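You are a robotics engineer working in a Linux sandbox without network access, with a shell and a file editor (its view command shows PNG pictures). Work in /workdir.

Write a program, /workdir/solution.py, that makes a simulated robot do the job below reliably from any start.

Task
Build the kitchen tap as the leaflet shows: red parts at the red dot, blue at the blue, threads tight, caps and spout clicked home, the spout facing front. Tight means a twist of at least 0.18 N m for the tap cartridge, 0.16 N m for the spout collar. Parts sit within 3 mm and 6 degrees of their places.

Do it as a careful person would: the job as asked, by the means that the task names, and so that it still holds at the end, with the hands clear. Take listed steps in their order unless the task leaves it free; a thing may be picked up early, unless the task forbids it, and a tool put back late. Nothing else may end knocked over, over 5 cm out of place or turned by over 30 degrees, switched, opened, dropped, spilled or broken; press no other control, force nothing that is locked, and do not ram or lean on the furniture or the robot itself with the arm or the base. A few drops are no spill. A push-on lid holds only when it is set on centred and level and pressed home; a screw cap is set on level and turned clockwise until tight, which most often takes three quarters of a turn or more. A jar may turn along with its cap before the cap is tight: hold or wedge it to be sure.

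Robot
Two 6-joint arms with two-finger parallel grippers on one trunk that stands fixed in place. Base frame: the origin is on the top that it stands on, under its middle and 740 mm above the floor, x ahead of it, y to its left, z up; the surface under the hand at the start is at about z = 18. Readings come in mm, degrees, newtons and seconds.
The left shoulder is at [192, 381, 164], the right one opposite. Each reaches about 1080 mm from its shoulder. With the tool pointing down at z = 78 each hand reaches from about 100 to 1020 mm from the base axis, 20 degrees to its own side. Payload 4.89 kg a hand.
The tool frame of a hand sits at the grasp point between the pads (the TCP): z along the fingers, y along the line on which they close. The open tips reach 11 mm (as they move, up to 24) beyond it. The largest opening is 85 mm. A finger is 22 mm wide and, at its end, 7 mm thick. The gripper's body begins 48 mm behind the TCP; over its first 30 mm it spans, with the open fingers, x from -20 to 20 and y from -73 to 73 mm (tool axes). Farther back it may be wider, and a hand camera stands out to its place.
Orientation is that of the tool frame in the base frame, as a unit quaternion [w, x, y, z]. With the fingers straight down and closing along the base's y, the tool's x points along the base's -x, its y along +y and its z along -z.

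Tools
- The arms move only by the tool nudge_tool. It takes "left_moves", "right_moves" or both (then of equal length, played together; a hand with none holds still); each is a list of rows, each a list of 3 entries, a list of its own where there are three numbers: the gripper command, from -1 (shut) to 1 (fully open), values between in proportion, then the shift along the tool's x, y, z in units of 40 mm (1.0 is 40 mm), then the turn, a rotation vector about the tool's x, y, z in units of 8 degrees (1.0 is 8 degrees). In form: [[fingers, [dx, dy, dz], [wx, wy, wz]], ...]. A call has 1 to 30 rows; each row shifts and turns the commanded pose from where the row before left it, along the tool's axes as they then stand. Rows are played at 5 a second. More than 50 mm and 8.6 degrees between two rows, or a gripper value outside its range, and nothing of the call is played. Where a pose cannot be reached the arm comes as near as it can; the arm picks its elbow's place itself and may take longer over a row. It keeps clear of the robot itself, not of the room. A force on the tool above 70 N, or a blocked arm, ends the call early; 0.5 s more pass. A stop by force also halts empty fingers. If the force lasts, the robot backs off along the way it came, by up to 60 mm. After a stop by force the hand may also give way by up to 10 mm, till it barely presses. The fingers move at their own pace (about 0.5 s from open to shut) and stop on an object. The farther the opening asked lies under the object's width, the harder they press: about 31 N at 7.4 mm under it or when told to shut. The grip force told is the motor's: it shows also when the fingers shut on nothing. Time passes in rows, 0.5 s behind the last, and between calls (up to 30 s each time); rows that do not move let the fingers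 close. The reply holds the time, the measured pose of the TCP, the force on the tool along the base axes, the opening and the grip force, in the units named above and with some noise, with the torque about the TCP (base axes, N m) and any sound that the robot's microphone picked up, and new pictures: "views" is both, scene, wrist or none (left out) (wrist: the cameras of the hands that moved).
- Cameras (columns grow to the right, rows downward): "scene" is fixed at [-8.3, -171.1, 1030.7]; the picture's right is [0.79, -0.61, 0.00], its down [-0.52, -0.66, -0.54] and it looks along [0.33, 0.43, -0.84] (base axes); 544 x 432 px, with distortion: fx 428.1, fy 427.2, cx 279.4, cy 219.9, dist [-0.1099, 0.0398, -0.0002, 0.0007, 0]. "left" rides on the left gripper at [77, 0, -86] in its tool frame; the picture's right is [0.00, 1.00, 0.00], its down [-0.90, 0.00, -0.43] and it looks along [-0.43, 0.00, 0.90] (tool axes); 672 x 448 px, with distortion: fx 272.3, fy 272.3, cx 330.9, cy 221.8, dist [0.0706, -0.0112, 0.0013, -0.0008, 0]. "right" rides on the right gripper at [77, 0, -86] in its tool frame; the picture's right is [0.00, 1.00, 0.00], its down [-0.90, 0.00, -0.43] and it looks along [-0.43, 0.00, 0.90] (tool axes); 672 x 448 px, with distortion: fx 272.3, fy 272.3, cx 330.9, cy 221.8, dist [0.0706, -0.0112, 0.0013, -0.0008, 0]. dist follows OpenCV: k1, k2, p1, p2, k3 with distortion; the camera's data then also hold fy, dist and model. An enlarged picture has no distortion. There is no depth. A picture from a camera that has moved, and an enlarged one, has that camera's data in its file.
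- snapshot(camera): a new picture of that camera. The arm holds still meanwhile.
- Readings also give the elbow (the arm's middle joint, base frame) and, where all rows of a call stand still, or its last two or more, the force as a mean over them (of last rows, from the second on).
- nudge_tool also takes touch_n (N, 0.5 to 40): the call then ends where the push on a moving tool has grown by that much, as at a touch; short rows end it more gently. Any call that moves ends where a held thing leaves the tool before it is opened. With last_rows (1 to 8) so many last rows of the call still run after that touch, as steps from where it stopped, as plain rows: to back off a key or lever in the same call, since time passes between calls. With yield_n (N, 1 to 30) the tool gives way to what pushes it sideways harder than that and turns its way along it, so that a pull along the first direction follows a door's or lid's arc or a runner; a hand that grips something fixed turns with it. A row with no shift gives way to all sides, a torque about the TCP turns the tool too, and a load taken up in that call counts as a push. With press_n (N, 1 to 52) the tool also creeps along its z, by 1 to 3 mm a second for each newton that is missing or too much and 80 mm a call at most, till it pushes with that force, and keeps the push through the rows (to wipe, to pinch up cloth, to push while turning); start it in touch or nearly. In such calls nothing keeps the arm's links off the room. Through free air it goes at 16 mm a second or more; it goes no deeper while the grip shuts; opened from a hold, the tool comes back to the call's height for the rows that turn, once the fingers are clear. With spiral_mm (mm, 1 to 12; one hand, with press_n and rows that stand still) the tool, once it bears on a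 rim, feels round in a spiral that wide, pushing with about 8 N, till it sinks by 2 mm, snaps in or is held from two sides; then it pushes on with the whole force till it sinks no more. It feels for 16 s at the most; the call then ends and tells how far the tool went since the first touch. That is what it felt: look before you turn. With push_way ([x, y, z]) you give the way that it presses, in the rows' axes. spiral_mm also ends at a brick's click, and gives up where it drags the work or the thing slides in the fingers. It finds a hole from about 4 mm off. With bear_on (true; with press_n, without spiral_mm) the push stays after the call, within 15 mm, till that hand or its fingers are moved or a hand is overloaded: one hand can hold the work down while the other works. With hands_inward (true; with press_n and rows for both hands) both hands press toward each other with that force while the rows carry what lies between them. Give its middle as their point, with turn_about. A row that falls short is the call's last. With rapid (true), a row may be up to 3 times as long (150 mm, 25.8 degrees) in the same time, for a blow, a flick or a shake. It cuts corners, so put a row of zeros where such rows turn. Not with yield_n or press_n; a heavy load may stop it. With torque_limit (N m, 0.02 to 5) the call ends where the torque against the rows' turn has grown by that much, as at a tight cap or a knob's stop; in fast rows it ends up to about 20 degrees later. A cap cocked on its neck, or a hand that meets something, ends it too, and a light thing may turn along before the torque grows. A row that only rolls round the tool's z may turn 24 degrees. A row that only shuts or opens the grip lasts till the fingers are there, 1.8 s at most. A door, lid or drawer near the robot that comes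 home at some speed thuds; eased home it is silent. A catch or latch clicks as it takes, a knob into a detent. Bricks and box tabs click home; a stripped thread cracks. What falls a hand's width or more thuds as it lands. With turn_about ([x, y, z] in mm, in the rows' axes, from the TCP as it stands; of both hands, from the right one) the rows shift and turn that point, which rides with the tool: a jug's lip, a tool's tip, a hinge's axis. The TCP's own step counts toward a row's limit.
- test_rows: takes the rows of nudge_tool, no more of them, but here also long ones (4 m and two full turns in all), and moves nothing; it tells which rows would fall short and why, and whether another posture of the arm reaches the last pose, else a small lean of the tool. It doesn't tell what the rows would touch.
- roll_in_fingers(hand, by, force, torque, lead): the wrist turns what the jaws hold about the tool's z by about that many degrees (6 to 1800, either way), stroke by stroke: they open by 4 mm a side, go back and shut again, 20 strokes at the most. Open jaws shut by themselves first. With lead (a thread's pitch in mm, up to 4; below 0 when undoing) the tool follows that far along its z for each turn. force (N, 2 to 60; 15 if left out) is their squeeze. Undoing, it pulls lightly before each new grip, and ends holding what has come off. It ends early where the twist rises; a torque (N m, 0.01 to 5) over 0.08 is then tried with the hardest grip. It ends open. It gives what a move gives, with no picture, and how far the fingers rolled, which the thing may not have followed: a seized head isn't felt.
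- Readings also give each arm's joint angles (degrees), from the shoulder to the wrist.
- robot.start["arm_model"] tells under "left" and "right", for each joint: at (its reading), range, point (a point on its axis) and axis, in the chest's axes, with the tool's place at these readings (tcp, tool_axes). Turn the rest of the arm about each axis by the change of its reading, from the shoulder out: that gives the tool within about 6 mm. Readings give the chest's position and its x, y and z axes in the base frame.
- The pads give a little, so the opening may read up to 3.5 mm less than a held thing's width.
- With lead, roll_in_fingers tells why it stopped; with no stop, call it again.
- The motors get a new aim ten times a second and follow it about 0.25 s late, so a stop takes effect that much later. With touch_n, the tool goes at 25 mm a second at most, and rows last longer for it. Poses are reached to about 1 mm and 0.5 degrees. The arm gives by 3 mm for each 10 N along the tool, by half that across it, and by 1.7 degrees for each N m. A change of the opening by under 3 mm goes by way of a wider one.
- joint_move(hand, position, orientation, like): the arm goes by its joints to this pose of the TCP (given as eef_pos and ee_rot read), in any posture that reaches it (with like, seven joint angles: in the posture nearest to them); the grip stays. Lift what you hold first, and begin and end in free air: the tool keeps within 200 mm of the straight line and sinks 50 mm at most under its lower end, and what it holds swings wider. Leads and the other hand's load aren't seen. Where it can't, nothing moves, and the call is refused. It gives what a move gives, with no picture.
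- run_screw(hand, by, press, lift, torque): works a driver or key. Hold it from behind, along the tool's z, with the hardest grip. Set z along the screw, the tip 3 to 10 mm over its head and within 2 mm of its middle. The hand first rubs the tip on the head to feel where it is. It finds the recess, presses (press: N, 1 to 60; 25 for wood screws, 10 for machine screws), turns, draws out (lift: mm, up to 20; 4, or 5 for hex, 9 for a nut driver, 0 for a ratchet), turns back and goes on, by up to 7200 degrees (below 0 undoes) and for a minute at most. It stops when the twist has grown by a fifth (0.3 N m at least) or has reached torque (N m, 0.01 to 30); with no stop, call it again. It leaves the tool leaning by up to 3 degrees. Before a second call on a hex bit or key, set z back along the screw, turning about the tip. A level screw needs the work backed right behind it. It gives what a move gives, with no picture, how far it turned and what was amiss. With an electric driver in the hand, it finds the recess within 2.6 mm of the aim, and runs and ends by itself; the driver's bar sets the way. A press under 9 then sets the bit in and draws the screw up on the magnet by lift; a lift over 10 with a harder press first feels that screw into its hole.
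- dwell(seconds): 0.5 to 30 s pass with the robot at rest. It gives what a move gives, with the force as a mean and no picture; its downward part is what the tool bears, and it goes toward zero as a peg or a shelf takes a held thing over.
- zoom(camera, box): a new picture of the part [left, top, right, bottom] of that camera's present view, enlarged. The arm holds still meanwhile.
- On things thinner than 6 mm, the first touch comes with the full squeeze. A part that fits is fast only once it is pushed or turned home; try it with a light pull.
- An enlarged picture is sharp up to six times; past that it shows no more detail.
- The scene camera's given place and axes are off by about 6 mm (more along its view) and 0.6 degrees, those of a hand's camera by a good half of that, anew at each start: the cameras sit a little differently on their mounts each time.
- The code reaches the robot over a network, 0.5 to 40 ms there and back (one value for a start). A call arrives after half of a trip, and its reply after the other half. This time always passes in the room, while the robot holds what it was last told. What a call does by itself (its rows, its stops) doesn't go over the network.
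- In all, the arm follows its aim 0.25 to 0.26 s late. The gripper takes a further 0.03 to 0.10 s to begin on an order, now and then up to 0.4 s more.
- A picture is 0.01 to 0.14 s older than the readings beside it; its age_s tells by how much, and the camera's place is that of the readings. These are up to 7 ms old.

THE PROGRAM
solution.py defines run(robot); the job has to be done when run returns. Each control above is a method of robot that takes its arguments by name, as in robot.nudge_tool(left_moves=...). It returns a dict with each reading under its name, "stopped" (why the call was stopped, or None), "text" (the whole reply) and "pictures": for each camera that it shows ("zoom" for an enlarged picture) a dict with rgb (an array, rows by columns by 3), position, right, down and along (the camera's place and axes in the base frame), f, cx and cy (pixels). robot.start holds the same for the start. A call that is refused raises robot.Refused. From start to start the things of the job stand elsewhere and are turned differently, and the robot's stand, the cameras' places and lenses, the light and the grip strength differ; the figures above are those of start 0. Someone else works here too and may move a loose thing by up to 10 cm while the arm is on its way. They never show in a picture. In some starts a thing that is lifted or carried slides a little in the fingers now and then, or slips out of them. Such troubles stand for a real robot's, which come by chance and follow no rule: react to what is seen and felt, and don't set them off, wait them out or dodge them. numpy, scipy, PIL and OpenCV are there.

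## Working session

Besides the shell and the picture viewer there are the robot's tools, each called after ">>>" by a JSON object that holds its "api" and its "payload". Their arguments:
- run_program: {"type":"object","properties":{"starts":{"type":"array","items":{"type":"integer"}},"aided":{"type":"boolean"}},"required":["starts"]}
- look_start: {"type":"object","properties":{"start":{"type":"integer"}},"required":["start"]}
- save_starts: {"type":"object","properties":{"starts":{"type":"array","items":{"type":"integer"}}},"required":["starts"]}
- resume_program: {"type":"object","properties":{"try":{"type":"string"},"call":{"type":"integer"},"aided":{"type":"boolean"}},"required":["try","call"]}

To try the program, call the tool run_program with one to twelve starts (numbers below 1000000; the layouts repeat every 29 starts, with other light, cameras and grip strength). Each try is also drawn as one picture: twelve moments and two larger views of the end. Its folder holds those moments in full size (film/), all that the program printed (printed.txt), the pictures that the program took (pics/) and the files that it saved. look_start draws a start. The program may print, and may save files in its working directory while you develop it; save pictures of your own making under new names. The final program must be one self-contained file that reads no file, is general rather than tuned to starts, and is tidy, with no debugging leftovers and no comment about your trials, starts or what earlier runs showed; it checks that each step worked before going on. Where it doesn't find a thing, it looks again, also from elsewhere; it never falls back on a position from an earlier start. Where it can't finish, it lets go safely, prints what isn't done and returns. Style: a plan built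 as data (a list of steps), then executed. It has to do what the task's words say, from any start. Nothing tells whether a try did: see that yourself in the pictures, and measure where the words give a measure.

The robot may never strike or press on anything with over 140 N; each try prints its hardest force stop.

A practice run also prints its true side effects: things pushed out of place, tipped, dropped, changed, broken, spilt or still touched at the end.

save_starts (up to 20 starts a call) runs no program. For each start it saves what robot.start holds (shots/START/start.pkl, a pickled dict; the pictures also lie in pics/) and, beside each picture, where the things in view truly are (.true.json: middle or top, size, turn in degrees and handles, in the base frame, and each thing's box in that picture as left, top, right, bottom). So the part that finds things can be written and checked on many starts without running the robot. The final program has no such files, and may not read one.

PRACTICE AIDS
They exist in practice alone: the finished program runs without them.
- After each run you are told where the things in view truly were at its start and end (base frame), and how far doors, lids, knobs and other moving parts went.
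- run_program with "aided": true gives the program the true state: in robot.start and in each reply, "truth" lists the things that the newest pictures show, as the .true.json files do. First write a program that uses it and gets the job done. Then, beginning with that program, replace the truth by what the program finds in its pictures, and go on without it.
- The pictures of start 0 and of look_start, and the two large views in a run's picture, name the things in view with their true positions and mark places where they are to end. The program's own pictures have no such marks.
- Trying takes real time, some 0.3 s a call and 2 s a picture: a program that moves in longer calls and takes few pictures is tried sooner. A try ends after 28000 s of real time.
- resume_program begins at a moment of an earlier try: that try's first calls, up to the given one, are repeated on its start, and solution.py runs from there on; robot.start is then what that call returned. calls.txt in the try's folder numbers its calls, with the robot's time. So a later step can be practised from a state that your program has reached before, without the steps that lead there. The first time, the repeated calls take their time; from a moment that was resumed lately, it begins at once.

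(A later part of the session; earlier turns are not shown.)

```bash
cd /workdir/dev; cat p3_arm.py
```

```text
# ---------------------------------------------------------------------------------------------
# The arms' geometry
# ---------------------------------------------------------------------------------------------

FULL_OPENING, PAD_HALF = 85.0, 11.0
ROOM, TRAVEL_HEIGHT = 12.0, 150.0  # the gap to keep while travelling, and the least height
CAMERA_POLE = [post(55, 0, 1000)]


def tip_reach(opening):
    """How far the finger tips reach beyond the TCP; they swing forward as they close."""
    return np.sqrt(57.5 ** 2 - (opening / 2 - 5.7) ** 2) - 33.0


def finger_solids(opening):
    """Boxes in the tool frame that cover what the fingers hide from the camera."""
    half, tip = opening / 2, tip_reach(opening)
    pieces = [(PAD_HALF, 0, 7, tip - 10, tip), (PAD_HALF, 0, 14, tip - 38, tip - 7),
              (20, -2, 36, -70, tip - 36)]
    return [box((-x, x), (side * (half + inner), side * (half + outer)), zs)
            for x, inner, outer, *zs in pieces for side in (-1, 1)]


@cache
def hand_balls(opening):
    """Balls in the tool frame that cover the fingers closely and the rest with some margin."""
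    half, tip = opening / 2, tip_reach(opening)
    section = [(0, 0), (3.5, 0), (7, 0), (0, 5), (11.5, 7), (0, 11), (13.5, 12), (0, 18),
               (13.5, 19), (0, 26), (13.5, 27), (0, 34), (14, 35)]
    balls = [(84, 0, -102, 32), (55, 0, -118, 22)]
    balls += [(0, 0, z, 43) for z in (-118, -145, -175, -205)]
    for side in (-1, 1):
        balls += [(x, side * (half + out), tip - back, 0)
                  for out, back in section for x in np.linspace(-PAD_HALF, PAD_HALF, 5)]
        knuckle, crank = np.array([half + 25, tip - 51]), np.array([60, 1.8 * tip - 108])
        links = [(half + 8, tip - 46), knuckle, (knuckle + crank) / 2, crank,
                 (half / 2 + 10, tip / 2 - 62), (0, -74), (22, -78), (36, -90)]
        balls += [(x, side * y, z, 11.5) for y, z in links for x in (-10, 10)]
        balls += [(side * 14, y, -92, 22) for y in (-16, 16)]
    return np.array(balls, float)


def steps_between(start, goal, stride=13.0):
    change = inverse(start) @ goal
    return max(norm(origin(change)) / stride, norm(turn_vector(change)) / 2.6)


def straight(start, goal, stride=13.0):
    """Evenly spaced poses on the straight way to the goal."""
    change, count = inverse(start) @ goal, int(np.ceil(steps_between(start, goal, stride) - 1e-6))
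    return [start @ shift(*origin(change) * share) @ turn(*turn_vector(change) * share)
            for share in np.linspace(0, 1, count + 1)[1:]]


class Arm:
    """Kinematics of one arm, in the elbow-up posture."""

    def __init__(self, name, start):
        model = start["arm_model"][name]
        points = np.array(model["point"] + [model["tcp"]]) + start["chest position"]
        across = unit(points[1] - points[0])
        flat = points - np.outer((points - points[0]) @ across, across)
        self.name, self.base, self.side = name, points[0], np.sign(model["axis"][0][2])
        self.upper, self.fore = norm(flat[3] - flat[1]), norm(flat[4] - flat[3])
        self.offset = (points[5] - points[0]) @ across
        self.link = abs((points[7] - points[5]) @ model["axis"][5])
        self.hand = np.sqrt(norm(points[7] - points[5]) ** 2 - self.link ** 2)
        self.limits = np.delete(model["range"], 2, axis=0) + [3, -3]

    def plane(self, swing):
        """The directions along the arm's plane and across it, towards the wrist's side."""
        cos, sin = np.cos(swing), np.sin(swing)
        return np.array([cos, sin, 0]), self.side * np.array([-sin, cos, 0])

    def joints_for(self, tool):
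        """The joint angles that give this pose of the tool, or None."""
        x, y, z = tool[:3, :3].T
        wrist = origin(tool) - self.hand * z - self.base
        if norm(wrist[:2]) < self.offset + 5:
            return None
        swing = np.radians(heading(wrist)) - self.side * np.arcsin(self.offset / norm(wrist[:2]))
        ahead, across = self.plane(swing)
        lean = np.arctan2(z @ ahead, z[2]) % (2 * np.pi) - np.pi / 2
        link = np.sin(lean) * ahead + np.cos(lean) * UP
        out, high = (wrist - self.link * link) @ np.array([ahead, UP]).T
        cos = (out ** 2 + high ** 2 - self.upper ** 2 - self.fore ** 2) / (2 * self.upper * self.fore)
        if not -1 < cos < 0.97 or abs(z @ across) > 0.9:
            return None
        elbow = np.arccos(cos)
        shoulder = np.arctan2(out, high) - np.arctan2(self.fore * np.sin(elbow),
                                                      self.upper + self.fore * cos)
        joints = np.degrees([self.side * swing, shoulder, elbow,
                             shoulder + elbow + np.pi / 2 - lean, np.arccos(z @ across),
                             self.side * np.arctan2(y @ link, -x @ link)])
        joints[0] = wrapped(joints[0])
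        return joints if np.all((joints > self.limits[:, 0]) & (joints < self.limits[:, 1])) else None

    def links(self, joints):
        """The tool's pose, the places of elbow and wrist joints, and the shoulder's axis."""
        q = np.radians(joints)
        ahead, across = self.plane(self.side * q[0])
        lean = q[1] + q[2] + np.pi / 2 - q[3]
        upper, fore, link, down = (np.sin(a) * ahead + np.cos(a) * UP
                                   for a in (q[1], q[1] + q[2], lean, lean + np.pi / 2))
        chain = self.base + np.cumsum([self.upper * upper, self.fore * fore, self.offset * across,
                                       self.link * link], axis=0)
        z = np.sin(q[4]) * down + np.cos(q[4]) * across
        axes = np.column_stack([-link, np.cross(link, z), z])
        return pose_of(chain[3] + self.hand * z, axes) @ turn(z=self.side * joints[5]), chain, across

    def trunk(self, joints):
        """Solids for the arm's foot, shoulder and upper arm."""
        _, chain, across = self.links(joints)
        side = self.offset * across
        return [post(78, 0, 25, *self.base[:2]), post(64, 0, self.base[2] + 70, *self.base[:2]),
                rod(self.base, self.base + 1.55 * side, 66),
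                rod(self.base + side, chain[0] + side, 56)]

    def gap(self, tool, load, obstacles):
        """How clear the arm and its load (balls in the tool frame) are; -inf if out of reach."""
        joints = self.joints_for(tool)
        if joints is None:
            return -np.inf
        load = carry_balls(tool, load)
        load_gap = obstacles.gap(load)
        if load_gap < -5:
            return load_gap
        chain = self.links(joints)[1]
        if Obstacles(self.trunk(joints)).gap(np.vstack([load, [*chain[2], 82]])) < 15:
            return -np.inf
        forearm = np.vstack([np.linspace(a, b, 6) for a, b in zip(chain, chain[1:])])
        return min(load_gap, obstacles.gap(as_balls(forearm, 60)))

    def swing(self, start, goal):
        """Closely spaced poses along the way on which all joints turn evenly."""
        ends = self.joints_for(start), self.joints_for(goal)
        if ends[0] is None or ends[1] is None:
            return straight(start, goal)
        rough = [self.links(joints)[0] for joints in np.linspace(*ends, 9)]
        count = int(np.ceil(8.3 * max(map(steps_between, rough, rough[1:]))))
        return [self.links(joints)[0] for joints in np.linspace(*ends, count + 1)[1:]]

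    def routes(self, start, goal, load, obstacles):
        """The ways to the goal that keep clear, from the lowest, with one pose for each row."""
        room = min(ROOM, self.gap(goal, load, obstacles) - 1)
        room_at_start = min(room, self.gap(start, load, obstacles) - 1.5)
        far = norm((origin(goal) - origin(start))[:2]) > 40
        top = max(start[2, 3], goal[2, 3], far * TRAVEL_HEIGHT)
        for height in top + np.array([0, 25, 50, 80, 120, 170, 230, 300]):
            first, last = (shift(z=height - end[2, 3]) @ end for end in (start, goal))
            legs = [straight(start, first), self.swing(first, last), straight(last, goal)]
            if room > 0 and all(self.gap(pose, load, obstacles) >= needed for leg, needed
                                in zip(legs, (room_at_start, room, room)) for pose in leg):
                yield [pose for leg in legs for pose in leg[::-3][::-1] + leg[-1:]] + [goal] * 2


# ---------------------------------------------------------------------------------------------
# Moving, gripping and looking with one hand
# ---------------------------------------------------------------------------------------------

MOST_ROWS, ROW_SHIFT, ROW_TURN = 30, 40.0, 8.0
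CAMERA_DOWN = pose_of(axes=np.array([[0.0, 1, 0], [1, 0, 0], [0, 0, -1]]))


class Hand(Arm):
    """An arm of the robot, with its gripper and its camera."""

    def __init__(self, name, robot):
        super().__init__(name, robot.start)
        self.robot, self.reading = robot, robot.start
        self.lens = robot.start["pictures"][name]
        axes = np.column_stack([self.lens[axis] for axis in ("right", "down", "along")])
        camera = pose_of(self.lens["position"], Rotation.from_matrix(axes).as_matrix())
        self.mount = inverse(self.pose) @ camera
        self.aim, self.opening = self.pose, FULL_OPENING
        self.clicked = False

    def read(self, quantity):
        return np.array(self.reading[f"{self.name}_{quantity}"])

    @property
    def pose(self):
        axes = Rotation.from_quat(np.roll(self.read("ee_rot"), -1)).as_matrix()
        return pose_of(self.read("eef_pos"), axes)

    @property
    def width(self):
        return float(self.read("width"))

    @property
    def gripping(self):
        return self.read("grip_force") > 2.5 and self.width > 2

    @property
    def joints(self):
        return np.delete(self.read("joint angles"), 2)

    def ask(self, tool, **arguments):
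        try:
            return getattr(self.robot, tool)(**arguments)
        except self.robot.Refused as refusal:
            raise Trouble(f"the robot refused: {refusal}") from refusal

    def act(self, tool, **arguments):
        """Runs one of the robot's moving tools, and tells why it stopped early, if it did."""
        self.reading = self.ask(tool, **arguments)
        self.clicked |= bool(re.search("heard:.*(snap|click)", self.reading["text"]))
        return self.reading["stopped"]

    def moves(self, poses):
        steps = [inverse(before) @ after for before, after in zip([self.aim] + poses, poses)]
        fingers = float(np.clip(2 * self.opening / FULL_OPENING - 1, -1, 1))
        rows = np.round([[origin(s) / ROW_SHIFT, turn_vector(s) / ROW_TURN] for s in steps], 6)
        return {f"{self.name}_moves": [[fingers, *row] for row in rows.tolist()]}

    def reaches(self, poses):
        """Whether the robot finds the way through these poses within its reach."""
        stride = int(np.ceil(len(poses) / MOST_ROWS))
        return "fall short" not in self.ask("test_rows", **self.moves(poses[::-stride][::-1]))["text"]

    def follow(self, poses, **options):
        """Goes through the poses, one in each row."""
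        for first in range(0, len(poses), MOST_ROWS):
            batch = poses[first:first + MOST_ROWS]
            stopped = self.act("nudge_tool", **self.moves(batch), **options)
            self.aim = batch[-1]
            if stopped or steps_between(self.pose, self.aim) > 1:
                self.aim = self.pose
                raise Trouble(stopped or "the arm did not get there")

    def slide(self, goal, touch):
        """Moves slowly in a straight line, unless something pushes back with touch newtons."""
        self.follow(straight(self.aim, goal, stride=6) + [goal], touch_n=touch)

    def settle(self, goal):
        """Makes a short move as exactly as the arm can."""
        self.aim = goal
        quaternion = np.roll(Rotation.from_matrix(goal[:3, :3]).as_quat(), 1)
        stopped = self.act("joint_move", hand=self.name, position=origin(goal).tolist(),
                           orientation=quaternion.tolist(), like=self.read("joint angles").tolist())
        self.act("dwell", seconds=0.5)
        if stopped:
            self.aim = self.pose
            raise Trouble(stopped)

    def set_opening(self, opening):
        self.opening = opening
        self.follow([self.aim])

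    def creep(self, way, force, rows=6, **options):
        """Goes along the way while the rows last or until it bears, and tells how far it went."""
        before = origin(self.pose)
        self.act("nudge_tool", **self.moves([self.aim] * rows), press_n=force,
                 push_way=(way @ self.pose[:3, :3]).tolist(), **options)
        self.aim = self.pose
        return (origin(self.pose) - before) @ way

    def press(self, force, distance=0.0):
        """Goes down, by about the distance, until the tool bears with this force."""
        while distance > -10 and self.gripping:
            gone = self.creep(-UP, force, rows=int(np.clip(5 + distance / 2, 6, MOST_ROWS)))
            if gone < 0.4:
                break
            distance -= gone

    def roll(self, pitch, torque):
        """Turns what the fingers hold clockwise for a while, and tells whether it became tight."""
        stopped = self.act("roll_in_fingers", hand=self.name, by=1800, lead=pitch, torque=torque)
        self.aim, self.opening = self.pose, self.width
        return "rose to the torque" in (stopped or "")

    def aimed_at(self, target, distance, pitch, yaw):
        """The pose of the tool that points the camera at the target; pitch 0 is straight down."""
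        camera = shift(*target) @ turn(z=yaw) @ turn(y=-pitch) @ shift(z=distance) @ CAMERA_DOWN
        return camera @ inverse(self.mount)

    def frame_for(self, points):
        """The box of the camera's present view that takes in these points."""
        local = carry(inverse(self.pose @ self.mount), points)
        rays = local[:, :2] / np.maximum(local[:, 2:], 1)
        spread = np.minimum((rays ** 2).sum(1, keepdims=True), 2.5)
        rays *= 1 + self.lens["dist"][0] * spread + self.lens["dist"][1] * spread ** 2
        pixels = rays * self.lens["f"] + [self.lens["cx"], self.lens["cy"]]
        whole = np.array(self.lens["rgb"].shape[1::-1])
        size = whole * np.clip((np.ptp(pixels, axis=0) / whole).max(), 1 / 6, 1)
        corner = np.clip((pixels.min(0) + pixels.max(0) - size) / 2, 0, whole - size)
        return [int(edge) for edge in (*corner, *(corner + size))]

    def look(self, points):
        picture = self.ask("zoom", camera=self.name, box=self.frame_for(points))["pictures"]["zoom"]
        own = placed(self.pose, finger_solids(self.width)) + self.trunk(self.joints)
        return View(picture, self.pose, self.mount, own)
```

```bash
cd /workdir/dev; cat p4_parts.py
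```

```text
# ---------------------------------------------------------------------------------------------
# The parts, and what is known of the work station
# ---------------------------------------------------------------------------------------------

ALL_ROUND, CROSSWISE, DIAGONAL = range(0, 360, 15), range(0, 360, 90), range(45, 360, 90)
UPRIGHT = [np.eye(4)]
TOPPLED = [turn(y=180)] + [turn(z=yaw) @ turn(y=90) for yaw in range(0, 360, 20)]

Thread = namedtuple("Thread", "pitch torque")


@dataclass(frozen=True, eq=False)
class Band:
    """A stretch of a part, between two heights, on which the pads may close."""
    width: float
    low: float
    high: float
    tips: float = None  # how low the finger tips may be; without it the band is not for fitting
    yaws: range = ALL_ROUND  # how the hand may be turned about the part
    lean: float = 100  # how far it may lean from the part's axis
    x: float = 0  # the band's distance from the part's axis
    squeeze: float = 8  # how much narrower than the band the fingers are asked to close
    graze: float = 0  # how much closer than usual the tips may come to what is under the part


@dataclass(frozen=True, eq=False)
class Kind:
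    """A kind of part. Its heights on the tap: just clear of it, pushed on, and fully home."""
    name: str
    shape: Shape
    bands: list
    entry: float
    seat: float
    home: float
    rests: list = ()  # how it usually lies
    odd_rests: list = ()  # how it may lie after a fall
    yaws: range = ALL_ROUND  # how it may be turned on the tap
    ledge: float = PORT_TOP  # the height at which the finger tips would meet the tap
    push: float = 6
    thread: Thread = None


def cartridge_kind(colour):
    lying = [turn(z=yaw) @ turn(y=tilt) for tilt in (100, 77) for yaw in range(0, 360, 12)]
    bands = [Band(23, 35, 42, tips=34), Band(8, 52, 62, tips=44.5), Band(30, 20, 22, lean=170)]
    return Kind(f"{colour} cartridge", cartridge_shape(colour), bands, entry=103, seat=90.4,
                home=83, rests=UPRIGHT + lying, thread=Thread(pitch=2, torque=0.26))


def cap_kind(colour):
    bands = [Band(20.5, 5, 12, tips=3.5), Band(20.5, 3, 12, lean=170)]
    return Kind(f"{colour} cap", cap_shape(colour), bands, entry=159, seat=146.3, home=146.3,
                rests=UPRIGHT, odd_rests=TOPPLED, ledge=144, push=14)


WASHER = Kind("washer", washer_shape(),
              [Band(31.6, 0.5, 2.5, tips=-2.5, squeeze=5),
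               Band(31.6, 1, 3, tips=-0.7, lean=0, squeeze=3.5, graze=2.5)],
              entry=104.1, seat=100, home=100, rests=UPRIGHT, push=3)
SHROUD = Kind("shroud", shroud_shape(), [Band(39, 8, 17, tips=6.5), Band(39, 4, 14, lean=170)],
              entry=159, seat=104, home=104, rests=UPRIGHT, odd_rests=TOPPLED)
HANDLE = Kind("handle", handle_shape(),
              [Band(58, 6, 12, tips=3.5, yaws=CROSSWISE),
               Band(35.5, 6, 12, tips=3.5, yaws=DIAGONAL, lean=10)],
              entry=159, seat=129.5, home=129.5, rests=[turn(z=yaw) for yaw in range(0, 90, 10)],
              yaws=DIAGONAL)
COLLAR = Kind("collar", collar_shape(), [Band(41.5, 9, 17, tips=7.5), Band(41.5, 4, 14, lean=170)],
              entry=108, seat=100.3, home=94.3, rests=UPRIGHT, odd_rests=TOPPLED,
              thread=Thread(pitch=1.5, torque=0.24))
SPOUT = Kind("spout", spout_shape(), [Band(21, 140, 160, tips=136, yaws=[0], x=6)],
             entry=146, seat=112, home=112, yaws=[180], push=16)
CARTRIDGE = {colour: cartridge_kind(colour) for colour in ("red", "blue")}
CAP = {colour: cap_kind(colour) for colour in ("red", "blue")}
PORTS = {"red": PORT_OFFSET, "blue": -PORT_OFFSET, "middle": 0.0}

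# A kind comes before those that could be mistaken for a piece of it.
SEARCH_ORDER = [*CARTRIDGE.values(), COLLAR, HANDLE, WASHER, SHROUD, *CAP.values()]


@dataclass(eq=False)
class Part:
    kind: Kind
    pose: np.ndarray

    @property
    def middle(self):
        return carry(self.pose, self.kind.shape.middle)

    @property
    def bottom(self):
        return carry(self.pose, self.kind.shape.hull)[:, 2].min()

    @property
    def solids(self):
        return placed(self.pose, self.kind.shape.solids)

    def surroundings(self, margin):
        """The corners of a space round the part."""
        return self.middle + np.vstack([np.eye(3), -np.eye(3)]) * (self.kind.shape.radius + margin)


def resting(kind, pose, floor):
    """The pose set down on the floor, if there is one; a slight tilt is taken for none."""
    tilt = tilt_of(pose)
    if tilt < 3:
        axes = turn(z=heading(pose[:3, 0]) if kind.shape.period else 0)
    else:
        axes = pose if kind.shape.period else turn(z=heading(pose[:3, 2])) @ turn(y=tilt)
    pose = pose_of(carry(pose, kind.shape.middle), axes) @ shift(*-kind.shape.middle)
    return pose if floor is None else shift(z=floor - Part(kind, pose).bottom) @ pose


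# Where a part is to be put: the poses that will do, the length of the way down to them, the height
# at which the finger tips would be stopped, and the port, if it is on the tap.
Target = namedtuple("Target", "seats rise ledge port", defaults=(0, BOARD_TOP, None))


class Station:
    """Where the tap stands, which parts lie loose, and which are on the tap."""

    def __init__(self, tap):
        self.tap, self.loose, self.built = tap, [], {}

    def on_port(self, port, height):
        return self.tap @ shift(0, PORTS[port], height)

    def target(self, kind, port):
        seats = [self.on_port(port, kind.seat) @ turn(z=yaw) for yaw in kind.yaws]
        return Target(seats, kind.entry - kind.seat, kind.ledge, port)

    def in_holder(self, yaw):
        """The pose of the spout that stands in its holder, where it leans towards its outlet."""
        return shift(*carry(self.tap, SPOUT_HOLDER)) @ turn(z=yaw) @ turn(y=2.3)

    def solids(self, without=None):
        parts = [part for part in [*self.loose, *self.built.values()] if part is not without]
        return placed(self.tap, FIXTURES) + CAMERA_POLE + [s for part in parts for s in part.solids]

    def may_rest(self, places, floor):
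        """At which of these places the middle of a part could be that lies on this floor."""
        x, y, _ = carry(inverse(self.tap), places).T
        over = Obstacles(placed(self.tap, SUPPORTS)).distances(places * [1, 1, 0] + (floor + 2) * UP)
        taken = placed(self.tap, UPRIGHTS) + [solid for part in self.loose for solid in part.solids]
        free = Obstacles(taken).distances(places).min(0) > 4
        return free & (abs(over.min(0) - 2) < 1.5) & (abs(y) < 480) & (x > -400) & (x < 260)

    def free_spots(self, count):
        """The places on the board that have the most room round them."""
        places = carry(self.tap, list(product(range(-100, 101, 20), range(-200, 201, 20), [BOARD_TOP])))
        things = placed(self.tap, UPRIGHTS + BLOCK + PEGS) + [s for p in self.loose for s in p.solids]
        room = Obstacles(things).distances(places + 20 * UP).min(0)
        for _ in range(count):
            spot = places[np.argmax(room)]
            room = np.minimum(room, norm(places - spot, axis=1) / 3)
            yield spot

    def asides(self, part):
        """Targets at which the part could be laid aside."""
        kind = part.kind
        if kind is SPOUT:
            yield Target([self.in_holder(yaw) for yaw in range(-120, -30, 20)], PLUG_LENGTH)
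            return
        tilts = sorted({round(tilt_of(rest)) for rest in (*kind.rests, *kind.odd_rests)})
        for tilt, spot, yaw in product(tilts, self.free_spots(3), range(180, 540, 60)):
            if abs(tilt - tilt_of(part.pose)) < 100 and (tilt or yaw == 180):
                pose = shift(*spot) @ turn(z=yaw) @ turn(y=tilt) @ shift(*-kind.shape.middle)
                pose = resting(kind, pose, BOARD_TOP)
                yield Target([pose @ turn(z=roll) for roll in ALL_ROUND])


# ---------------------------------------------------------------------------------------------
# Planning how to take a part and how to set it down
# ---------------------------------------------------------------------------------------------

HOVER = 80.0  # how far the hand stands back from a part to look at it
LEAST_GAP, GOOD_GAP = 1.2, 6.0
RELEASE_PLAY = 9.0  # how much the fingers open to let go

Hold = namedtuple("Hold", "cost band tool")
Grasp = namedtuple("Grasp", "cost band tool opening")
Placing = namedtuple("Placing", "cost tool")


def cheapest(*choices):
    return min(choices, key=lambda choice: choice.cost)


def tip_poses(band, lean):
    """Where the middle of the finger tips could be, in the part's frame, with the hand leaning."""
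    leaning, side = turn(y=lean) @ DOWN, -1 if lean < 0 else 1
    if band.tips is None:
        return [shift(z=(band.low + band.high) / 2) @ leaning @ shift(x, 0, depth)
                for x in (0, -4, 4) for depth in (4, 7)]
    return [shift(side * overhang, 0, band.tips) @ leaning @ shift(side * PAD_HALF)
            for overhang in (11, 9, 7, 5, 3, 1, -0.5, -2, -3.5, -5, -7)]


def holds(band, leans):
    """Poses of the tool in the part's frame in which the pads cover the band well."""
    line = np.linspace((0, 0, band.low), (0, 0, band.high), 7)
    for tips in (tips for lean in leans if abs(lean) <= band.lean for tips in tip_poses(band, lean)):
        x, _, z = carry(inverse(tips), line).T
        cover = np.clip(np.minimum(PAD_HALF - abs(x), -z) / 4, 0, 1).mean()
        if cover > 0.6:
            yield Hold(25 * (1 - cover) + abs(x.mean()) / 2 + 100 / band.width, band,
                       shift(band.x) @ tips @ shift(z=-tip_reach(band.width)))


def lean_cost(tool):
    lean = np.degrees(np.arccos(np.clip(-tool[2, 2], -1, 1)))
    return lean / 10 + (lean / 15) ** 2


class Planner:
    """Weighs poses of the hand among the solids round it; barred poses have been found wanting."""

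    def __init__(self, hand, solids, barred):
        self.hand, self.obstacles, self.barred = hand, Obstacles(solids), barred

    def strain(self, tool):
        """A cost that favours an upright hand, an unturned wrist and the hand's present turn."""
        joints = self.hand.joints_for(tool)
        if joints is None or any(alike(tool, pose, 15) for pose in self.barred):
            return np.inf
        return lean_cost(tool) + abs(joints[5]) / 60 + 2 * (not alike(tool, self.hand.aim, 200))

    def crowding(self, stations):
        """A cost that grows as the hand, in these (pose, opening), comes closer to things."""
        least = GOOD_GAP
        for tool, opening in stations:
            least = min(least, self.hand.gap(tool, hand_balls(opening), self.obstacles))
            if least < LEAST_GAP:
                return np.inf
        return (GOOD_GAP - least) ** 2 / 2 + GOOD_GAP - least

    def placing(self, target, held, width):
        """The best pose of the tool that brings the held part down on the target."""
        tips = list(product((-PAD_HALF, PAD_HALF), (-width / 2, width / 2), [tip_reach(width)]))
        tools = [seat @ inverse(held) for seat in target.seats]
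        tools = [shift(z=max(0, target.ledge - carry(tool, tips)[:, 2].min())) @ tool for tool in tools]
        best = Placing(np.inf, None)
        for strain, tool in sorted(zip(map(self.strain, tools), tools), key=lambda pair: pair[0]):
            if strain + 1 < best.cost:
                way = [(shift(z=up) @ tool, round(width + RELEASE_PLAY))
                       for up in np.linspace(3, target.rise + HOVER, 4)]
                best = cheapest(best, Placing(strain + self.crowding(way), tool))
        return best

    def taking(self, tool, band, opening):
        """The cost of coming in to this pose of the tool, closing on the band and lifting."""
        tool = shift(z=band.graze) @ tool
        lift = [(shift(z=up) @ tool, band.width) for up in (0, 30, 60)]
        approach = [(tool @ shift(z=-back), opening) for back in (0, 12, 25, 50, HOVER)]
        return self.crowding(lift[:1] + approach + lift[1:]) + 6 * band.graze

    def grasp(self, part, bands, target):
        """The best way to take the part by one of the bands so that it can go on the target."""
        leans = {side * lean for lean in (*range(0, 180, 10), round(tilt_of(part.pose)))
                 for side in (-1, 1)}
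        options = [(hold, part.pose @ turn(z=yaw) @ hold.tool)
                   for band in bands for hold in holds(band, leans) for yaw in band.yaws]
        itself, placings, best = Obstacles(part.solids), {}, Grasp(np.inf, None, None, None)
        for hold, tool in sorted(options, key=lambda option: option[0].cost + lean_cost(option[1])):
            band, cost = hold.band, hold.cost + placings.get(id(hold), 0)
            if tool[2, 2] > -0.4 or cost + lean_cost(tool) >= best.cost:
                continue
            for opening, extra in ((band.width + 13, 0), (band.width + 7, 5)):
                taking = self.strain(tool) + extra
                if cost + taking < best.cost:
                    taking += self.taking(tool, band, opening)
                if cost + taking < best.cost and itself.gap(carry_balls(tool, hand_balls(opening))) > 0.3:
                    if id(hold) not in placings:
                        placings[id(hold)] = self.placing(target, inverse(hold.tool), band.width).cost
                    best = cheapest(best, Grasp(hold.cost + placings[id(hold)] + taking, band, tool, opening))
        return best
```

```bash
cd /workdir/dev; cat p5_task.py
```

```text
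# ---------------------------------------------------------------------------------------------
# Getting about and finding things
# ---------------------------------------------------------------------------------------------

PARKING = shift(300, -680, 420) @ DOWN
UNEXPLORED = [box((-2000, 2000), (-2000, 2000), (0, 270))]
LOOKOUTS = [(380, 320), (420, 0), (380, 640), (620, 320), (420, -250)]
CALIBRATION_VIEWS = [(240, 0, 0), (260, 30, 75), (250, 45, 35), (250, 45, -35), (260, 30, -75)]
SURVEY_VIEWS = [(545, 12, 0), (500, 20, 55), (500, 20, -55)]  # distance, pitch and yaw
PORT_VIEWS = [(45, 40), (45, -40)]
SLACK, SLACK_ANGLE = 2.0, 4.0  # how far a fitted part may be from its place
LIGHT, LOW = 3.0, 260.0
LIKELY, SURE = 0.36, 0.66  # how well a part has to match from afar, and from close by


class Scout:
    """Moves the working hand about and keeps track of where things are."""

    def __init__(self, robot, wanted):
        self.hand, self.idle_hand = Hand("left", robot), Hand("right", robot)
        self.wanted = wanted  # (kind, port) for each part of the tap
        self.station = None
        self.held = None  # the part in the fingers, with its pose in the tool frame
        self.mistaken = []  # matches from afar that a closer look did not bear out

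    def way_to(self, goal, onward=()):
        """A clear way to the goal from which the onward poses are in reach, or None."""
        hand, load = self.hand, [hand_balls(round(self.hand.width))]
        if self.held:
            load.append(as_balls(carry(self.held.pose, self.held.kind.shape.hull)))
        else:
            load.append(hand_balls(round(hand.opening)))
        solids = self.station.solids() if self.station else UNEXPLORED + CAMERA_POLE
        routes = hand.routes(hand.aim, goal, np.vstack(load), Obstacles(solids))
        return next((way for way in islice(routes, 0, 5, 2) if hand.reaches([*way, *onward])), None)

    def face(self, target, distance, pitch, yaw):
        """Points the camera at the target, from this side or from the nearest that is open."""
        self.hand.opening = FULL_OPENING
        for farther, tip, swivel in product((1, 1.25), (0, -12, 12, -24), (0, 30, -30, 60, -60)):
            way = self.way_to(self.hand.aimed_at(target, farther * distance, pitch + tip, yaw + swivel))
            if way:
                return self.hand.follow(way)
        raise Trouble("the camera cannot be brought to see the place")

    def park_idle_hand(self):
        hand = self.idle_hand
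        height = max(PARKING[2, 3], hand.aim[2, 3])
        raised = shift(z=height - hand.aim[2, 3]) @ hand.aim
        hand.follow(straight(hand.aim, raised) + hand.swing(raised, PARKING)[::-3][::-1])

    def find_tap(self):
        for x, y in LOOKOUTS:
            self.face((x, y, BOARD_TOP), 580, 10, 0)
            tap = spot_tap(self.hand.look(list(product((x - 230, x + 140), (y - 380, y + 380), [DOT_TOP]))))
            if tap is not None:
                self.station = Station(tap)
                return self.find_spout()
        raise Trouble("the tap's body is not in sight")

    def find_spout(self):
        """Looks how the spout stands in its holder."""
        station = self.station
        station.loose = [part for part in station.loose if part.kind is not SPOUT]
        above = carry(station.tap, SPOUT_HOLDER + 100 * UP)
        self.face(above, 420, 15, -30)
        views = [self.hand.look(above + 140 * np.vstack([np.eye(3), -np.eye(3)]))]
        guesses = [Match(views[0].agreement(views[0].sketch(SPOUT.shape, pose), pose[None], 4).prod(), pose)
                   for pose in map(station.in_holder, range(0, 360, 6))]
        match = best_of(fit(views, SPOUT.shape, guess.pose, (4, 4, 1, 0.5, 0.5, 4), station.solids())
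                        for guess in sorted(guesses, key=lambda guess: -guess.score)[:3])
        note("spout", match.score, heading(match.pose[:3, 0]))
        if match.score > LIKELY:
            station.loose.append(Part(SPOUT, station.in_holder(heading(match.pose[:3, 0]))))

    def calibrate(self):
        """Finds out exactly how the camera sits on the hand and where the tap is."""
        hand, station = self.hand, self.station
        first_guess, sightings = (hand.mount, station.tap), []
        marked = [*product((-65, -15), (-112, 112), [DOT_TOP]), (25, 0, THREAD_TOP)]
        for viewpoint in [(480, 10, 0), *CALIBRATION_VIEWS]:
            self.face(carry(station.tap, (-30, 0, DOT_TOP)), *viewpoint)
            view = hand.look(carry(station.tap, marked))
            for shape, place in LANDMARKS:
                pose = station.tap @ shift(*place)
                match = fit([view], shape, pose, (3, 3, 5, 0, 0, 0), placed(station.tap, DECK + SIDE_PORTS),
                            axes=along(view.eye, origin(pose))[:3, :3])
                if match.score > SURE:
                    seen = carry(inverse(view.camera), origin(match.pose))
                    sightings.append((view.tool, place, seen[:2] / seen[2]))
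            if sightings:
                hand.mount, station.tap, misses = solve_mount(sightings, *first_guess)
        if len(sightings) < 9 or np.median(misses) > 0.4:
            raise Trouble("the camera could not be calibrated on the tap")
        note("calibrated", len(sightings), np.median(misses), misses.max(), origin(station.tap), heading(station.tap[:3, 0]))

    def survey(self, viewpoint, thorough_for=None):
        """Looks over the work station for all small parts that are not on the tap yet."""
        station, views = self.station, []
        for side in (-1, 1):
            self.face(carry(station.tap, (30, side * 190, BOARD_TOP)), *viewpoint)
            views += [self.hand.look(carry(station.tap, list(product(xs, (-40 * side, 420 * side), [BOARD_TOP]))))
                      for xs in ((-120, 170), (-360, -70))]
        missing = Counter(kind for kind, port in self.wanted if (kind, port) not in station.built)
        station.loose = [part for part in station.loose if part.kind not in SEARCH_ORDER]
        for kind in filter(missing.get, SEARCH_ORDER):
            rests, floors = kind.rests, USUAL_FLOORS
            if kind is thorough_for:
                rests, floors = [*rests, *kind.odd_rests], FLOORS
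            for match in search(views, kind.shape, rests, floors, station, missing[kind] + 3):
                part = Part(kind, match.pose)
                rivals = station.loose + [other for other in self.mistaken if other.kind is kind]
                if (missing[kind] and match.score > LIKELY
                        and all(norm(part.middle - other.middle) > 14 for other in rivals)):
                    station.loose.append(part)
                    missing[kind] -= 1
                    note("  seen", kind.name, match.score, part.middle, tilt_of(part.pose))

    def measure(self, part, views):
        """Corrects the pose of a loose part, and tells whether the views really show it."""
        kind, blockers = part.kind, self.station.solids(without=part)
        if kind is SPOUT:
            match = fit(views, kind.shape, part.pose, (2, 2, 1, 0.5, 0.5, 3), blockers)
            outlet = carry(match.pose @ on_arch(150), (0, 0, 0))
            part.pose = self.station.in_holder(heading(outlet - carry(self.station.tap, SPOUT_HOLDER)))
            note("measure", kind.name, match.score, heading(part.pose[:3, 0]), origin(match.pose) - origin(part.pose))
            return match.score > LIKELY
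        floor = next((floor for floor in FLOORS if abs(floor - part.bottom) < 2), None)
        spread = (2.5, 2.5, 1.5 if floor is None else 0.3, 10, 10, 6)
        match = fit(views, kind.shape, part.pose, spread, blockers, floor=floor, rounds=20)
        note("measure", kind.name, match.score, carry(match.pose, kind.shape.middle), tilt_of(match.pose), floor)
        if match.score > SURE:
            part.pose = resting(kind, match.pose, floor)
        return match.score > SURE

    def find(self, kind, near):
        """A loose part of this kind, and the close view that shows it."""
        station, surveys = self.station, iter(SURVEY_VIEWS)
        while True:
            known = [part for part in station.loose if part.kind is kind]
            if known:
                part = min(known, key=lambda part: norm(part.middle - near))
                self.face(part.middle, 210 + kind.shape.radius, 0, 0)
                view = self.hand.look(part.surroundings(15))
                if self.measure(part, [view]):
                    return part, view
                station.loose.remove(part)
                self.mistaken.append(part)
            viewpoint = next(surveys, None)
            if viewpoint is None:
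                self.mistaken = []
                raise Trouble(f"no {kind.name} is to be seen")
            if kind is SPOUT:
                self.find_spout()
            else:
                self.survey(viewpoint, thorough_for=kind)

    def examine(self, kind, port):
        """Looks from two sides whether a part of this kind sits on the port, and notes how."""
        station, views = self.station, []
        station.built.pop((kind, port), None)
        guesses = [Part(kind, station.on_port(port, height) @ turn(z=kind.yaws[0]))
                   for height in np.arange(kind.home, kind.entry + 4, 8)]
        for pitch, yaw in PORT_VIEWS:
            self.face(guesses[0].middle, 190 + kind.shape.radius, pitch, yaw)
            views.append(self.hand.look(np.vstack([guess.surroundings(10) for guess in guesses])))
        station.loose = [part for part in station.loose if norm((part.middle - guesses[0].middle)[:2]) > 20]
        matches = [fit(views, kind.shape, guess.pose, (2.5, 2.5, 3, 8, 8, 12), station.solids(), rounds=20)
                   for guess in guesses]
        match = best_of(matches)
        change = inverse(guesses[0].pose) @ match.pose
        note("examine", kind.name, np.array([m.score for m in matches]), origin(change), turn_vector(change))
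        if match.score > SURE:
            part = Part(kind, match.pose)
            if norm(origin(change)[:2]) < SLACK and tilt_of(change) < SLACK_ANGLE and part.pose[2, 3] < kind.seat + SLACK:
                station.built[kind, port] = part
            else:
                station.loose.append(part)


# ---------------------------------------------------------------------------------------------
# Building
# ---------------------------------------------------------------------------------------------

@dataclass(eq=False)
class Load(Part):
    """A part in the fingers, with its pose in the tool frame."""
    target: Target


class Builder(Scout):
    """Takes the parts and fits them on the tap."""

    def __init__(self, robot, wanted):
        super().__init__(robot, wanted)
        self.barred = []  # poses of the tool that were out of reach or did not work

    def start_afresh(self):
        self.barred, self.mistaken, self.hand.clicked = [], [], False

    def planner(self, without=None):
        return Planner(self.hand, self.station.solids(without), self.barred)

    def carried(self):
        return Part(self.held.kind, self.hand.pose @ self.held.pose)

    def go_before(self, tool, stand):
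        """Goes to the stand, if there is a way there and on to the pose of the tool."""
        way = self.way_to(stand, onward=[tool])
        if way:
            self.hand.follow(way)
        else:
            note("barred")
            self.barred.append(tool)
        return bool(way)

    def close_on(self, tool, band, way_in):
        """Comes in to the pose of the tool from the given side, and grips the band."""
        hand = self.hand
        hand.settle(shift(*(10 - HOVER) * way_in) @ tool)
        hand.slide(shift(*-4 * way_in) @ tool, touch=8)
        self.grip(tool, band)

    def grip(self, tool, band):
        hand = self.hand
        hand.settle(tool)
        hand.set_opening(band.width - band.squeeze)
        note("closed", hand.width, band.width, origin(inverse(hand.pose) @ tool), hand.read("ft_force"), hand.read("grip_force"))
        if not hand.gripping or abs(hand.width - band.width) > 3:
            self.barred.append(tool)
            raise Trouble("the fingers did not close on it")

    def plan_taking(self, part, target):
        """A grasp and its target: the given one, else a spot where the part can be taken better."""
        kind, planner = part.kind, self.planner(without=part)
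        fitting = [band for band in kind.bands if band.tips is not None]
        grasp = planner.grasp(part, fitting, target)
        if grasp.band:
            return grasp, target
        for aside in self.station.asides(part):
            if planner.grasp(Part(kind, aside.seats[0]), fitting, target).band:
                grasp = planner.grasp(part, kind.bands, aside)
                if grasp.band:
                    return grasp, aside
        raise Trouble("there is no way to take it")

    def take(self, kind, target):
        """Picks up a part of this kind for the target."""
        hand, looked = self.hand, False
        part, overview = self.find(kind, origin(target.seats[0]))
        for _ in range(12):
            grasp, goal = self.plan_taking(part, target)
            hand.opening, hover = grasp.opening, grasp.tool @ shift(z=-HOVER)
            note("grasp", grasp.cost, grasp.band.width, grasp.opening, 180 - tilt_of(grasp.tool), 180 - tilt_of(inverse(part.pose) @ grasp.tool), goal is target)
            if looked and alike(hand.aim, hover, 12):
                break
            if self.go_before(grasp.tool, hover):
                looked = True
                if not self.measure(part, [overview, hand.look(part.surroundings(15))]):
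                    raise Trouble("it is no longer where it was")
        else:
            raise Trouble("it is out of reach")
        if abs(hand.width - grasp.opening) > 2:
            hand.set_opening(grasp.opening)
        self.close_on(grasp.tool, grasp.band, grasp.tool[:3, 2])
        off = origin(inverse(hand.pose) @ grasp.tool) * [1, 0, 1]
        hand.slide(shift(z=PLUG_LENGTH + 12 if kind is SPOUT else 18) @ hand.aim, touch=20)
        self.held = Load(kind, shift(*off) @ inverse(grasp.tool) @ part.pose, goal)
        self.station.loose.remove(part)

    def check_hold(self):
        """Looks whether the part has slid between the fingers."""
        hand, part = self.hand, self.carried()
        shape, view = part.kind.shape, hand.look(part.surroundings(15))
        sight = unit((part.middle - view.eye) @ hand.pose[:3, :3])
        axes = (hand.pose @ turn(y=np.degrees(np.arctan2(sight[0], sight[2]))))[:3, :3]
        sway = 30 / shape.radius
        match = fit([view], shape, part.pose, (0.8, 0.3, 0.1, sway / 3, sway, 0.5), [], axes, rounds=20)
        change = inverse(hand.pose) @ match.pose
        note("in hand", part.kind.name, match.score, carry(change, shape.middle) - self.held.middle, turn_vector(change @ inverse(self.held.pose)), mismatch(shape, match.pose, part.pose))
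        if match.score < SURE or mismatch(shape, match.pose, part.pose) > 1.5:
            for far in (4, 10, 4, 2):
                spread = (far, 0.3, far, sway / 3, far * sway, 0.5)
                match = best_of([match, fit([view], shape, match.pose, spread, [], axes, rounds=20)])
                change = inverse(hand.pose) @ match.pose
                note("  slid", match.score, carry(change, shape.middle) - self.held.middle, turn_vector(change @ inverse(self.held.pose)))
        if not hand.gripping or match.score < LIKELY:
            raise Trouble("it is not to be seen between the fingers")
        self.held.pose = inverse(hand.pose) @ match.pose

    def plan_putting(self):
        """The pose of the tool for putting the held part down: aside, if not on its target."""
        held, planner = self.held, self.planner()
        for held.target in chain([held.target], self.station.asides(self.carried())):
            tool = planner.placing(held.target, held.pose, self.hand.width).tool
            if tool is not None:
                return tool
        raise Trouble("there is no way to put it down")

    def bring_over(self):
        """Carries the held part to just above its target, and gives the pose to go down to."""
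        hand, looked = self.hand, False
        for _ in range(12):
            tool = self.plan_putting()
            entry = shift(z=self.held.target.rise + 3) @ tool
            if looked and alike(hand.aim, shift(z=17) @ entry, 3):
                hand.settle(entry)
                return tool
            if self.go_before(tool, shift(z=17) @ entry):
                looked = True
                self.check_hold()
        raise Trouble("it cannot be brought to its place")

    def put_down(self):
        """Pushes the held part on its target, feeling round for the way in if need be."""
        hand, tool = self.hand, self.bring_over()
        kind, port = self.held.kind, self.held.target.port
        force = kind.push if port else LIGHT

        def excess():
            return hand.pose[2, 3] - tool[2, 3]

        note("over", origin(self.carried().pose) - origin(self.held.target.seats[0]), 180 - tilt_of(hand.pose))
        hand.clicked = False
        hand.press(force, excess())
        note("pressed", excess(), hand.clicked, hand.read("ft_force"))
        if port and excess() > SLACK and not hand.clicked:
            hand.creep(-UP, force, spiral_mm=3)
            hand.press(force, excess())
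            note("spiral", excess(), hand.clicked, hand.read("ft_force"))
        if excess() > 2 * SLACK and not hand.clicked:
            raise Trouble(f"it stopped {excess():.0f} mm short of its seat")
        if port:
            self.station.built[kind, port] = self.carried()
        else:
            self.station.loose.append(Part(kind, resting(kind, self.carried().pose, BOARD_TOP)))
        self.held = None

    def let_go(self):
        if self.hand.gripping:
            self.hand.set_opening(self.hand.width + RELEASE_PLAY)

    def back_off(self):
        """Lifts the hand, having let go of anything that it does not carry."""
        hand = self.hand
        if not self.held:
            self.let_go()
        hand.aim = hand.pose
        hand.follow(straight(hand.aim, shift(z=HOVER) @ hand.aim, stride=10))

    def regrip(self, kind, port):
        """Takes hold of a part on the tap from straight above."""
        hand, part, band = self.hand, self.station.built[kind, port], kind.bands[0]
        seat = self.station.on_port(port, np.clip(part.pose[2, 3], kind.home, kind.seat))
        seat = pose_of(origin(seat), turn(z=heading(part.pose[:3, 0])))
        target = Target([seat @ turn(z=yaw) for yaw in band.yaws])
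        held = inverse(shift(band.x, 0, band.tips + tip_reach(band.width)) @ DOWN)
        tool = self.planner(without=part).placing(target, held, band.width).tool
        self.let_go()
        if tool is not None and alike(hand.pose, tool, 4):
            return self.grip(tool, band)
        self.back_off()
        hand.opening = band.width + 13
        if tool is None or not self.go_before(tool, shift(z=HOVER) @ tool):
            raise Trouble("it is out of reach")
        self.close_on(tool, band, -UP)

    def set_on(self, kind, port):
        """Fetches a part and pushes it on its port, by way of the board if it has to."""
        for _ in range(3):
            if (kind, port) in self.station.built:
                return
            if not self.held:
                self.take(kind, self.station.target(kind, port))
            self.put_down()
            if (kind, port) not in self.station.built:
                self.back_off()
        raise Trouble("it cannot be taken in a way that fits")

    def tighten(self, kind, port):
        hand, part = self.hand, self.station.built[kind, port]
        self.regrip(kind, port)
        hand.press(kind.push)
        for _ in range(4):
            before = hand.pose[2, 3]
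            tight = hand.roll(*kind.thread)
            part.pose = shift(z=hand.pose[2, 3] - before) @ part.pose
            note("rolled", tight, part.pose[2, 3], hand.reading.get("fingers rolled"), hand.reading["stopped"])
            if tight:
                return
        raise Trouble("it does not become tight")

    def click_home(self, kind, port):
        """Presses harder if no click was heard yet; if there still is none, tries a light pull."""
        hand = self.hand
        if not hand.clicked:
            self.regrip(kind, port)
            hand.press(2 * kind.push)
        if not hand.clicked and hand.creep(UP, LIGHT, rows=4) > SLACK:
            raise Trouble("it does not click home")

    def inspect(self, kind, port):
        """Steps back, looks whether the part is home, and turns it if it points the wrong way."""
        hand, station = self.hand, self.station
        for _ in range(3):
            self.back_off()
            self.examine(kind, port)
            part, home = station.built.get((kind, port)), station.on_port(port, kind.home)
            if not part or abs(part.pose[2, 3] - kind.home) > SLACK:
                raise Trouble("it does not sit right")
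            yaw = heading((inverse(home) @ part.pose)[:3, 0])
            part.pose = home @ turn(z=yaw)
            twist = wrapped(kind.yaws[0] - yaw, kind.shape.period) if kind.shape.period else 0
            if abs(twist) < SLACK_ANGLE:
                return
            self.regrip(kind, port)
            hand.slide(home @ turn(z=twist) @ inverse(home) @ hand.aim, touch=15)
        raise Trouble("it cannot be turned the right way")

    def withdraw(self):
        self.face(carry(self.station.tap, (0, 0, PORT_TOP)), 500, 25, 0)

    def recover(self, kind=None, port=None):
        """Brings the hand into the open after a failure, and looks how things stand now."""
        hand = self.hand
        hand.act("dwell", seconds=1)
        hand.aim = hand.pose
        if not hand.gripping:
            self.held = None
        if hand.pose[2, 3] < LOW or (hand.gripping and not self.held):
            self.back_off()
        if kind and not self.held:
            self.survey(SURVEY_VIEWS[0], kind)
            self.examine(kind, port)

    def give_up(self):
        """Lays aside what the hand holds, and lifts the hand."""
        with suppress(Trouble):
            self.recover()
            if self.held:
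                self.held.target = Target([])
                self.put_down()
        with suppress(Trouble):
            if self.held:
                self.hand.press(LIGHT, self.carried().bottom)
            self.held = None
            self.back_off()


def note(*words):
    pass


# ---------------------------------------------------------------------------------------------
# The plan
# ---------------------------------------------------------------------------------------------

Step = namedtuple("Step", "title actions arguments", defaults=((),))


def fitting(kind, port, *fastening):
    actions = [Builder.set_on, *fastening, Builder.inspect]
    return Step(f"fit the {kind.name} at the {port} port", actions, (kind, port))


SIDES = ("red", "blue")
PLAN = [
    Step("park the idle hand", [Builder.park_idle_hand]),
    Step("find the tap's body", [Builder.find_tap, Builder.calibrate]),
    *[fitting(WASHER, side) for side in SIDES],
    *[fitting(CARTRIDGE[side], side, Builder.tighten) for side in SIDES],
    *[fitting(SHROUD, side) for side in SIDES],
    *[fitting(HANDLE, side) for side in SIDES],
    *[fitting(CAP[side], side, Builder.click_home) for side in SIDES],
    fitting(COLLAR, "middle", Builder.tighten),
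    fitting(SPOUT, "middle", Builder.click_home),
    Step("take the hand away", [Builder.withdraw]),
]
ATTEMPTS = 6


def carry_out(builder, step):
    """Tries the step until it works, and tells whether it did."""
    builder.start_afresh()
    for attempt in range(ATTEMPTS):
        try:
            note("==", step.title)
            if attempt:
                builder.recover(*step.arguments)
            for action in step.actions:
                action(builder, *step.arguments)
            return True
        except Trouble as trouble:
            print(f"Attempt {attempt + 1} to {step.title}: {trouble}")
            note("TROUBLE", trouble)
    return False


def run(robot):
    builder = Builder(robot, [step.arguments for step in PLAN if step.arguments])
    for number, step in enumerate(PLAN):
        if not carry_out(builder, step):
            builder.give_up()
            print("Not done:", "; ".join(step.title for step in PLAN[number:]))
            return
    print("The tap is built.")
```

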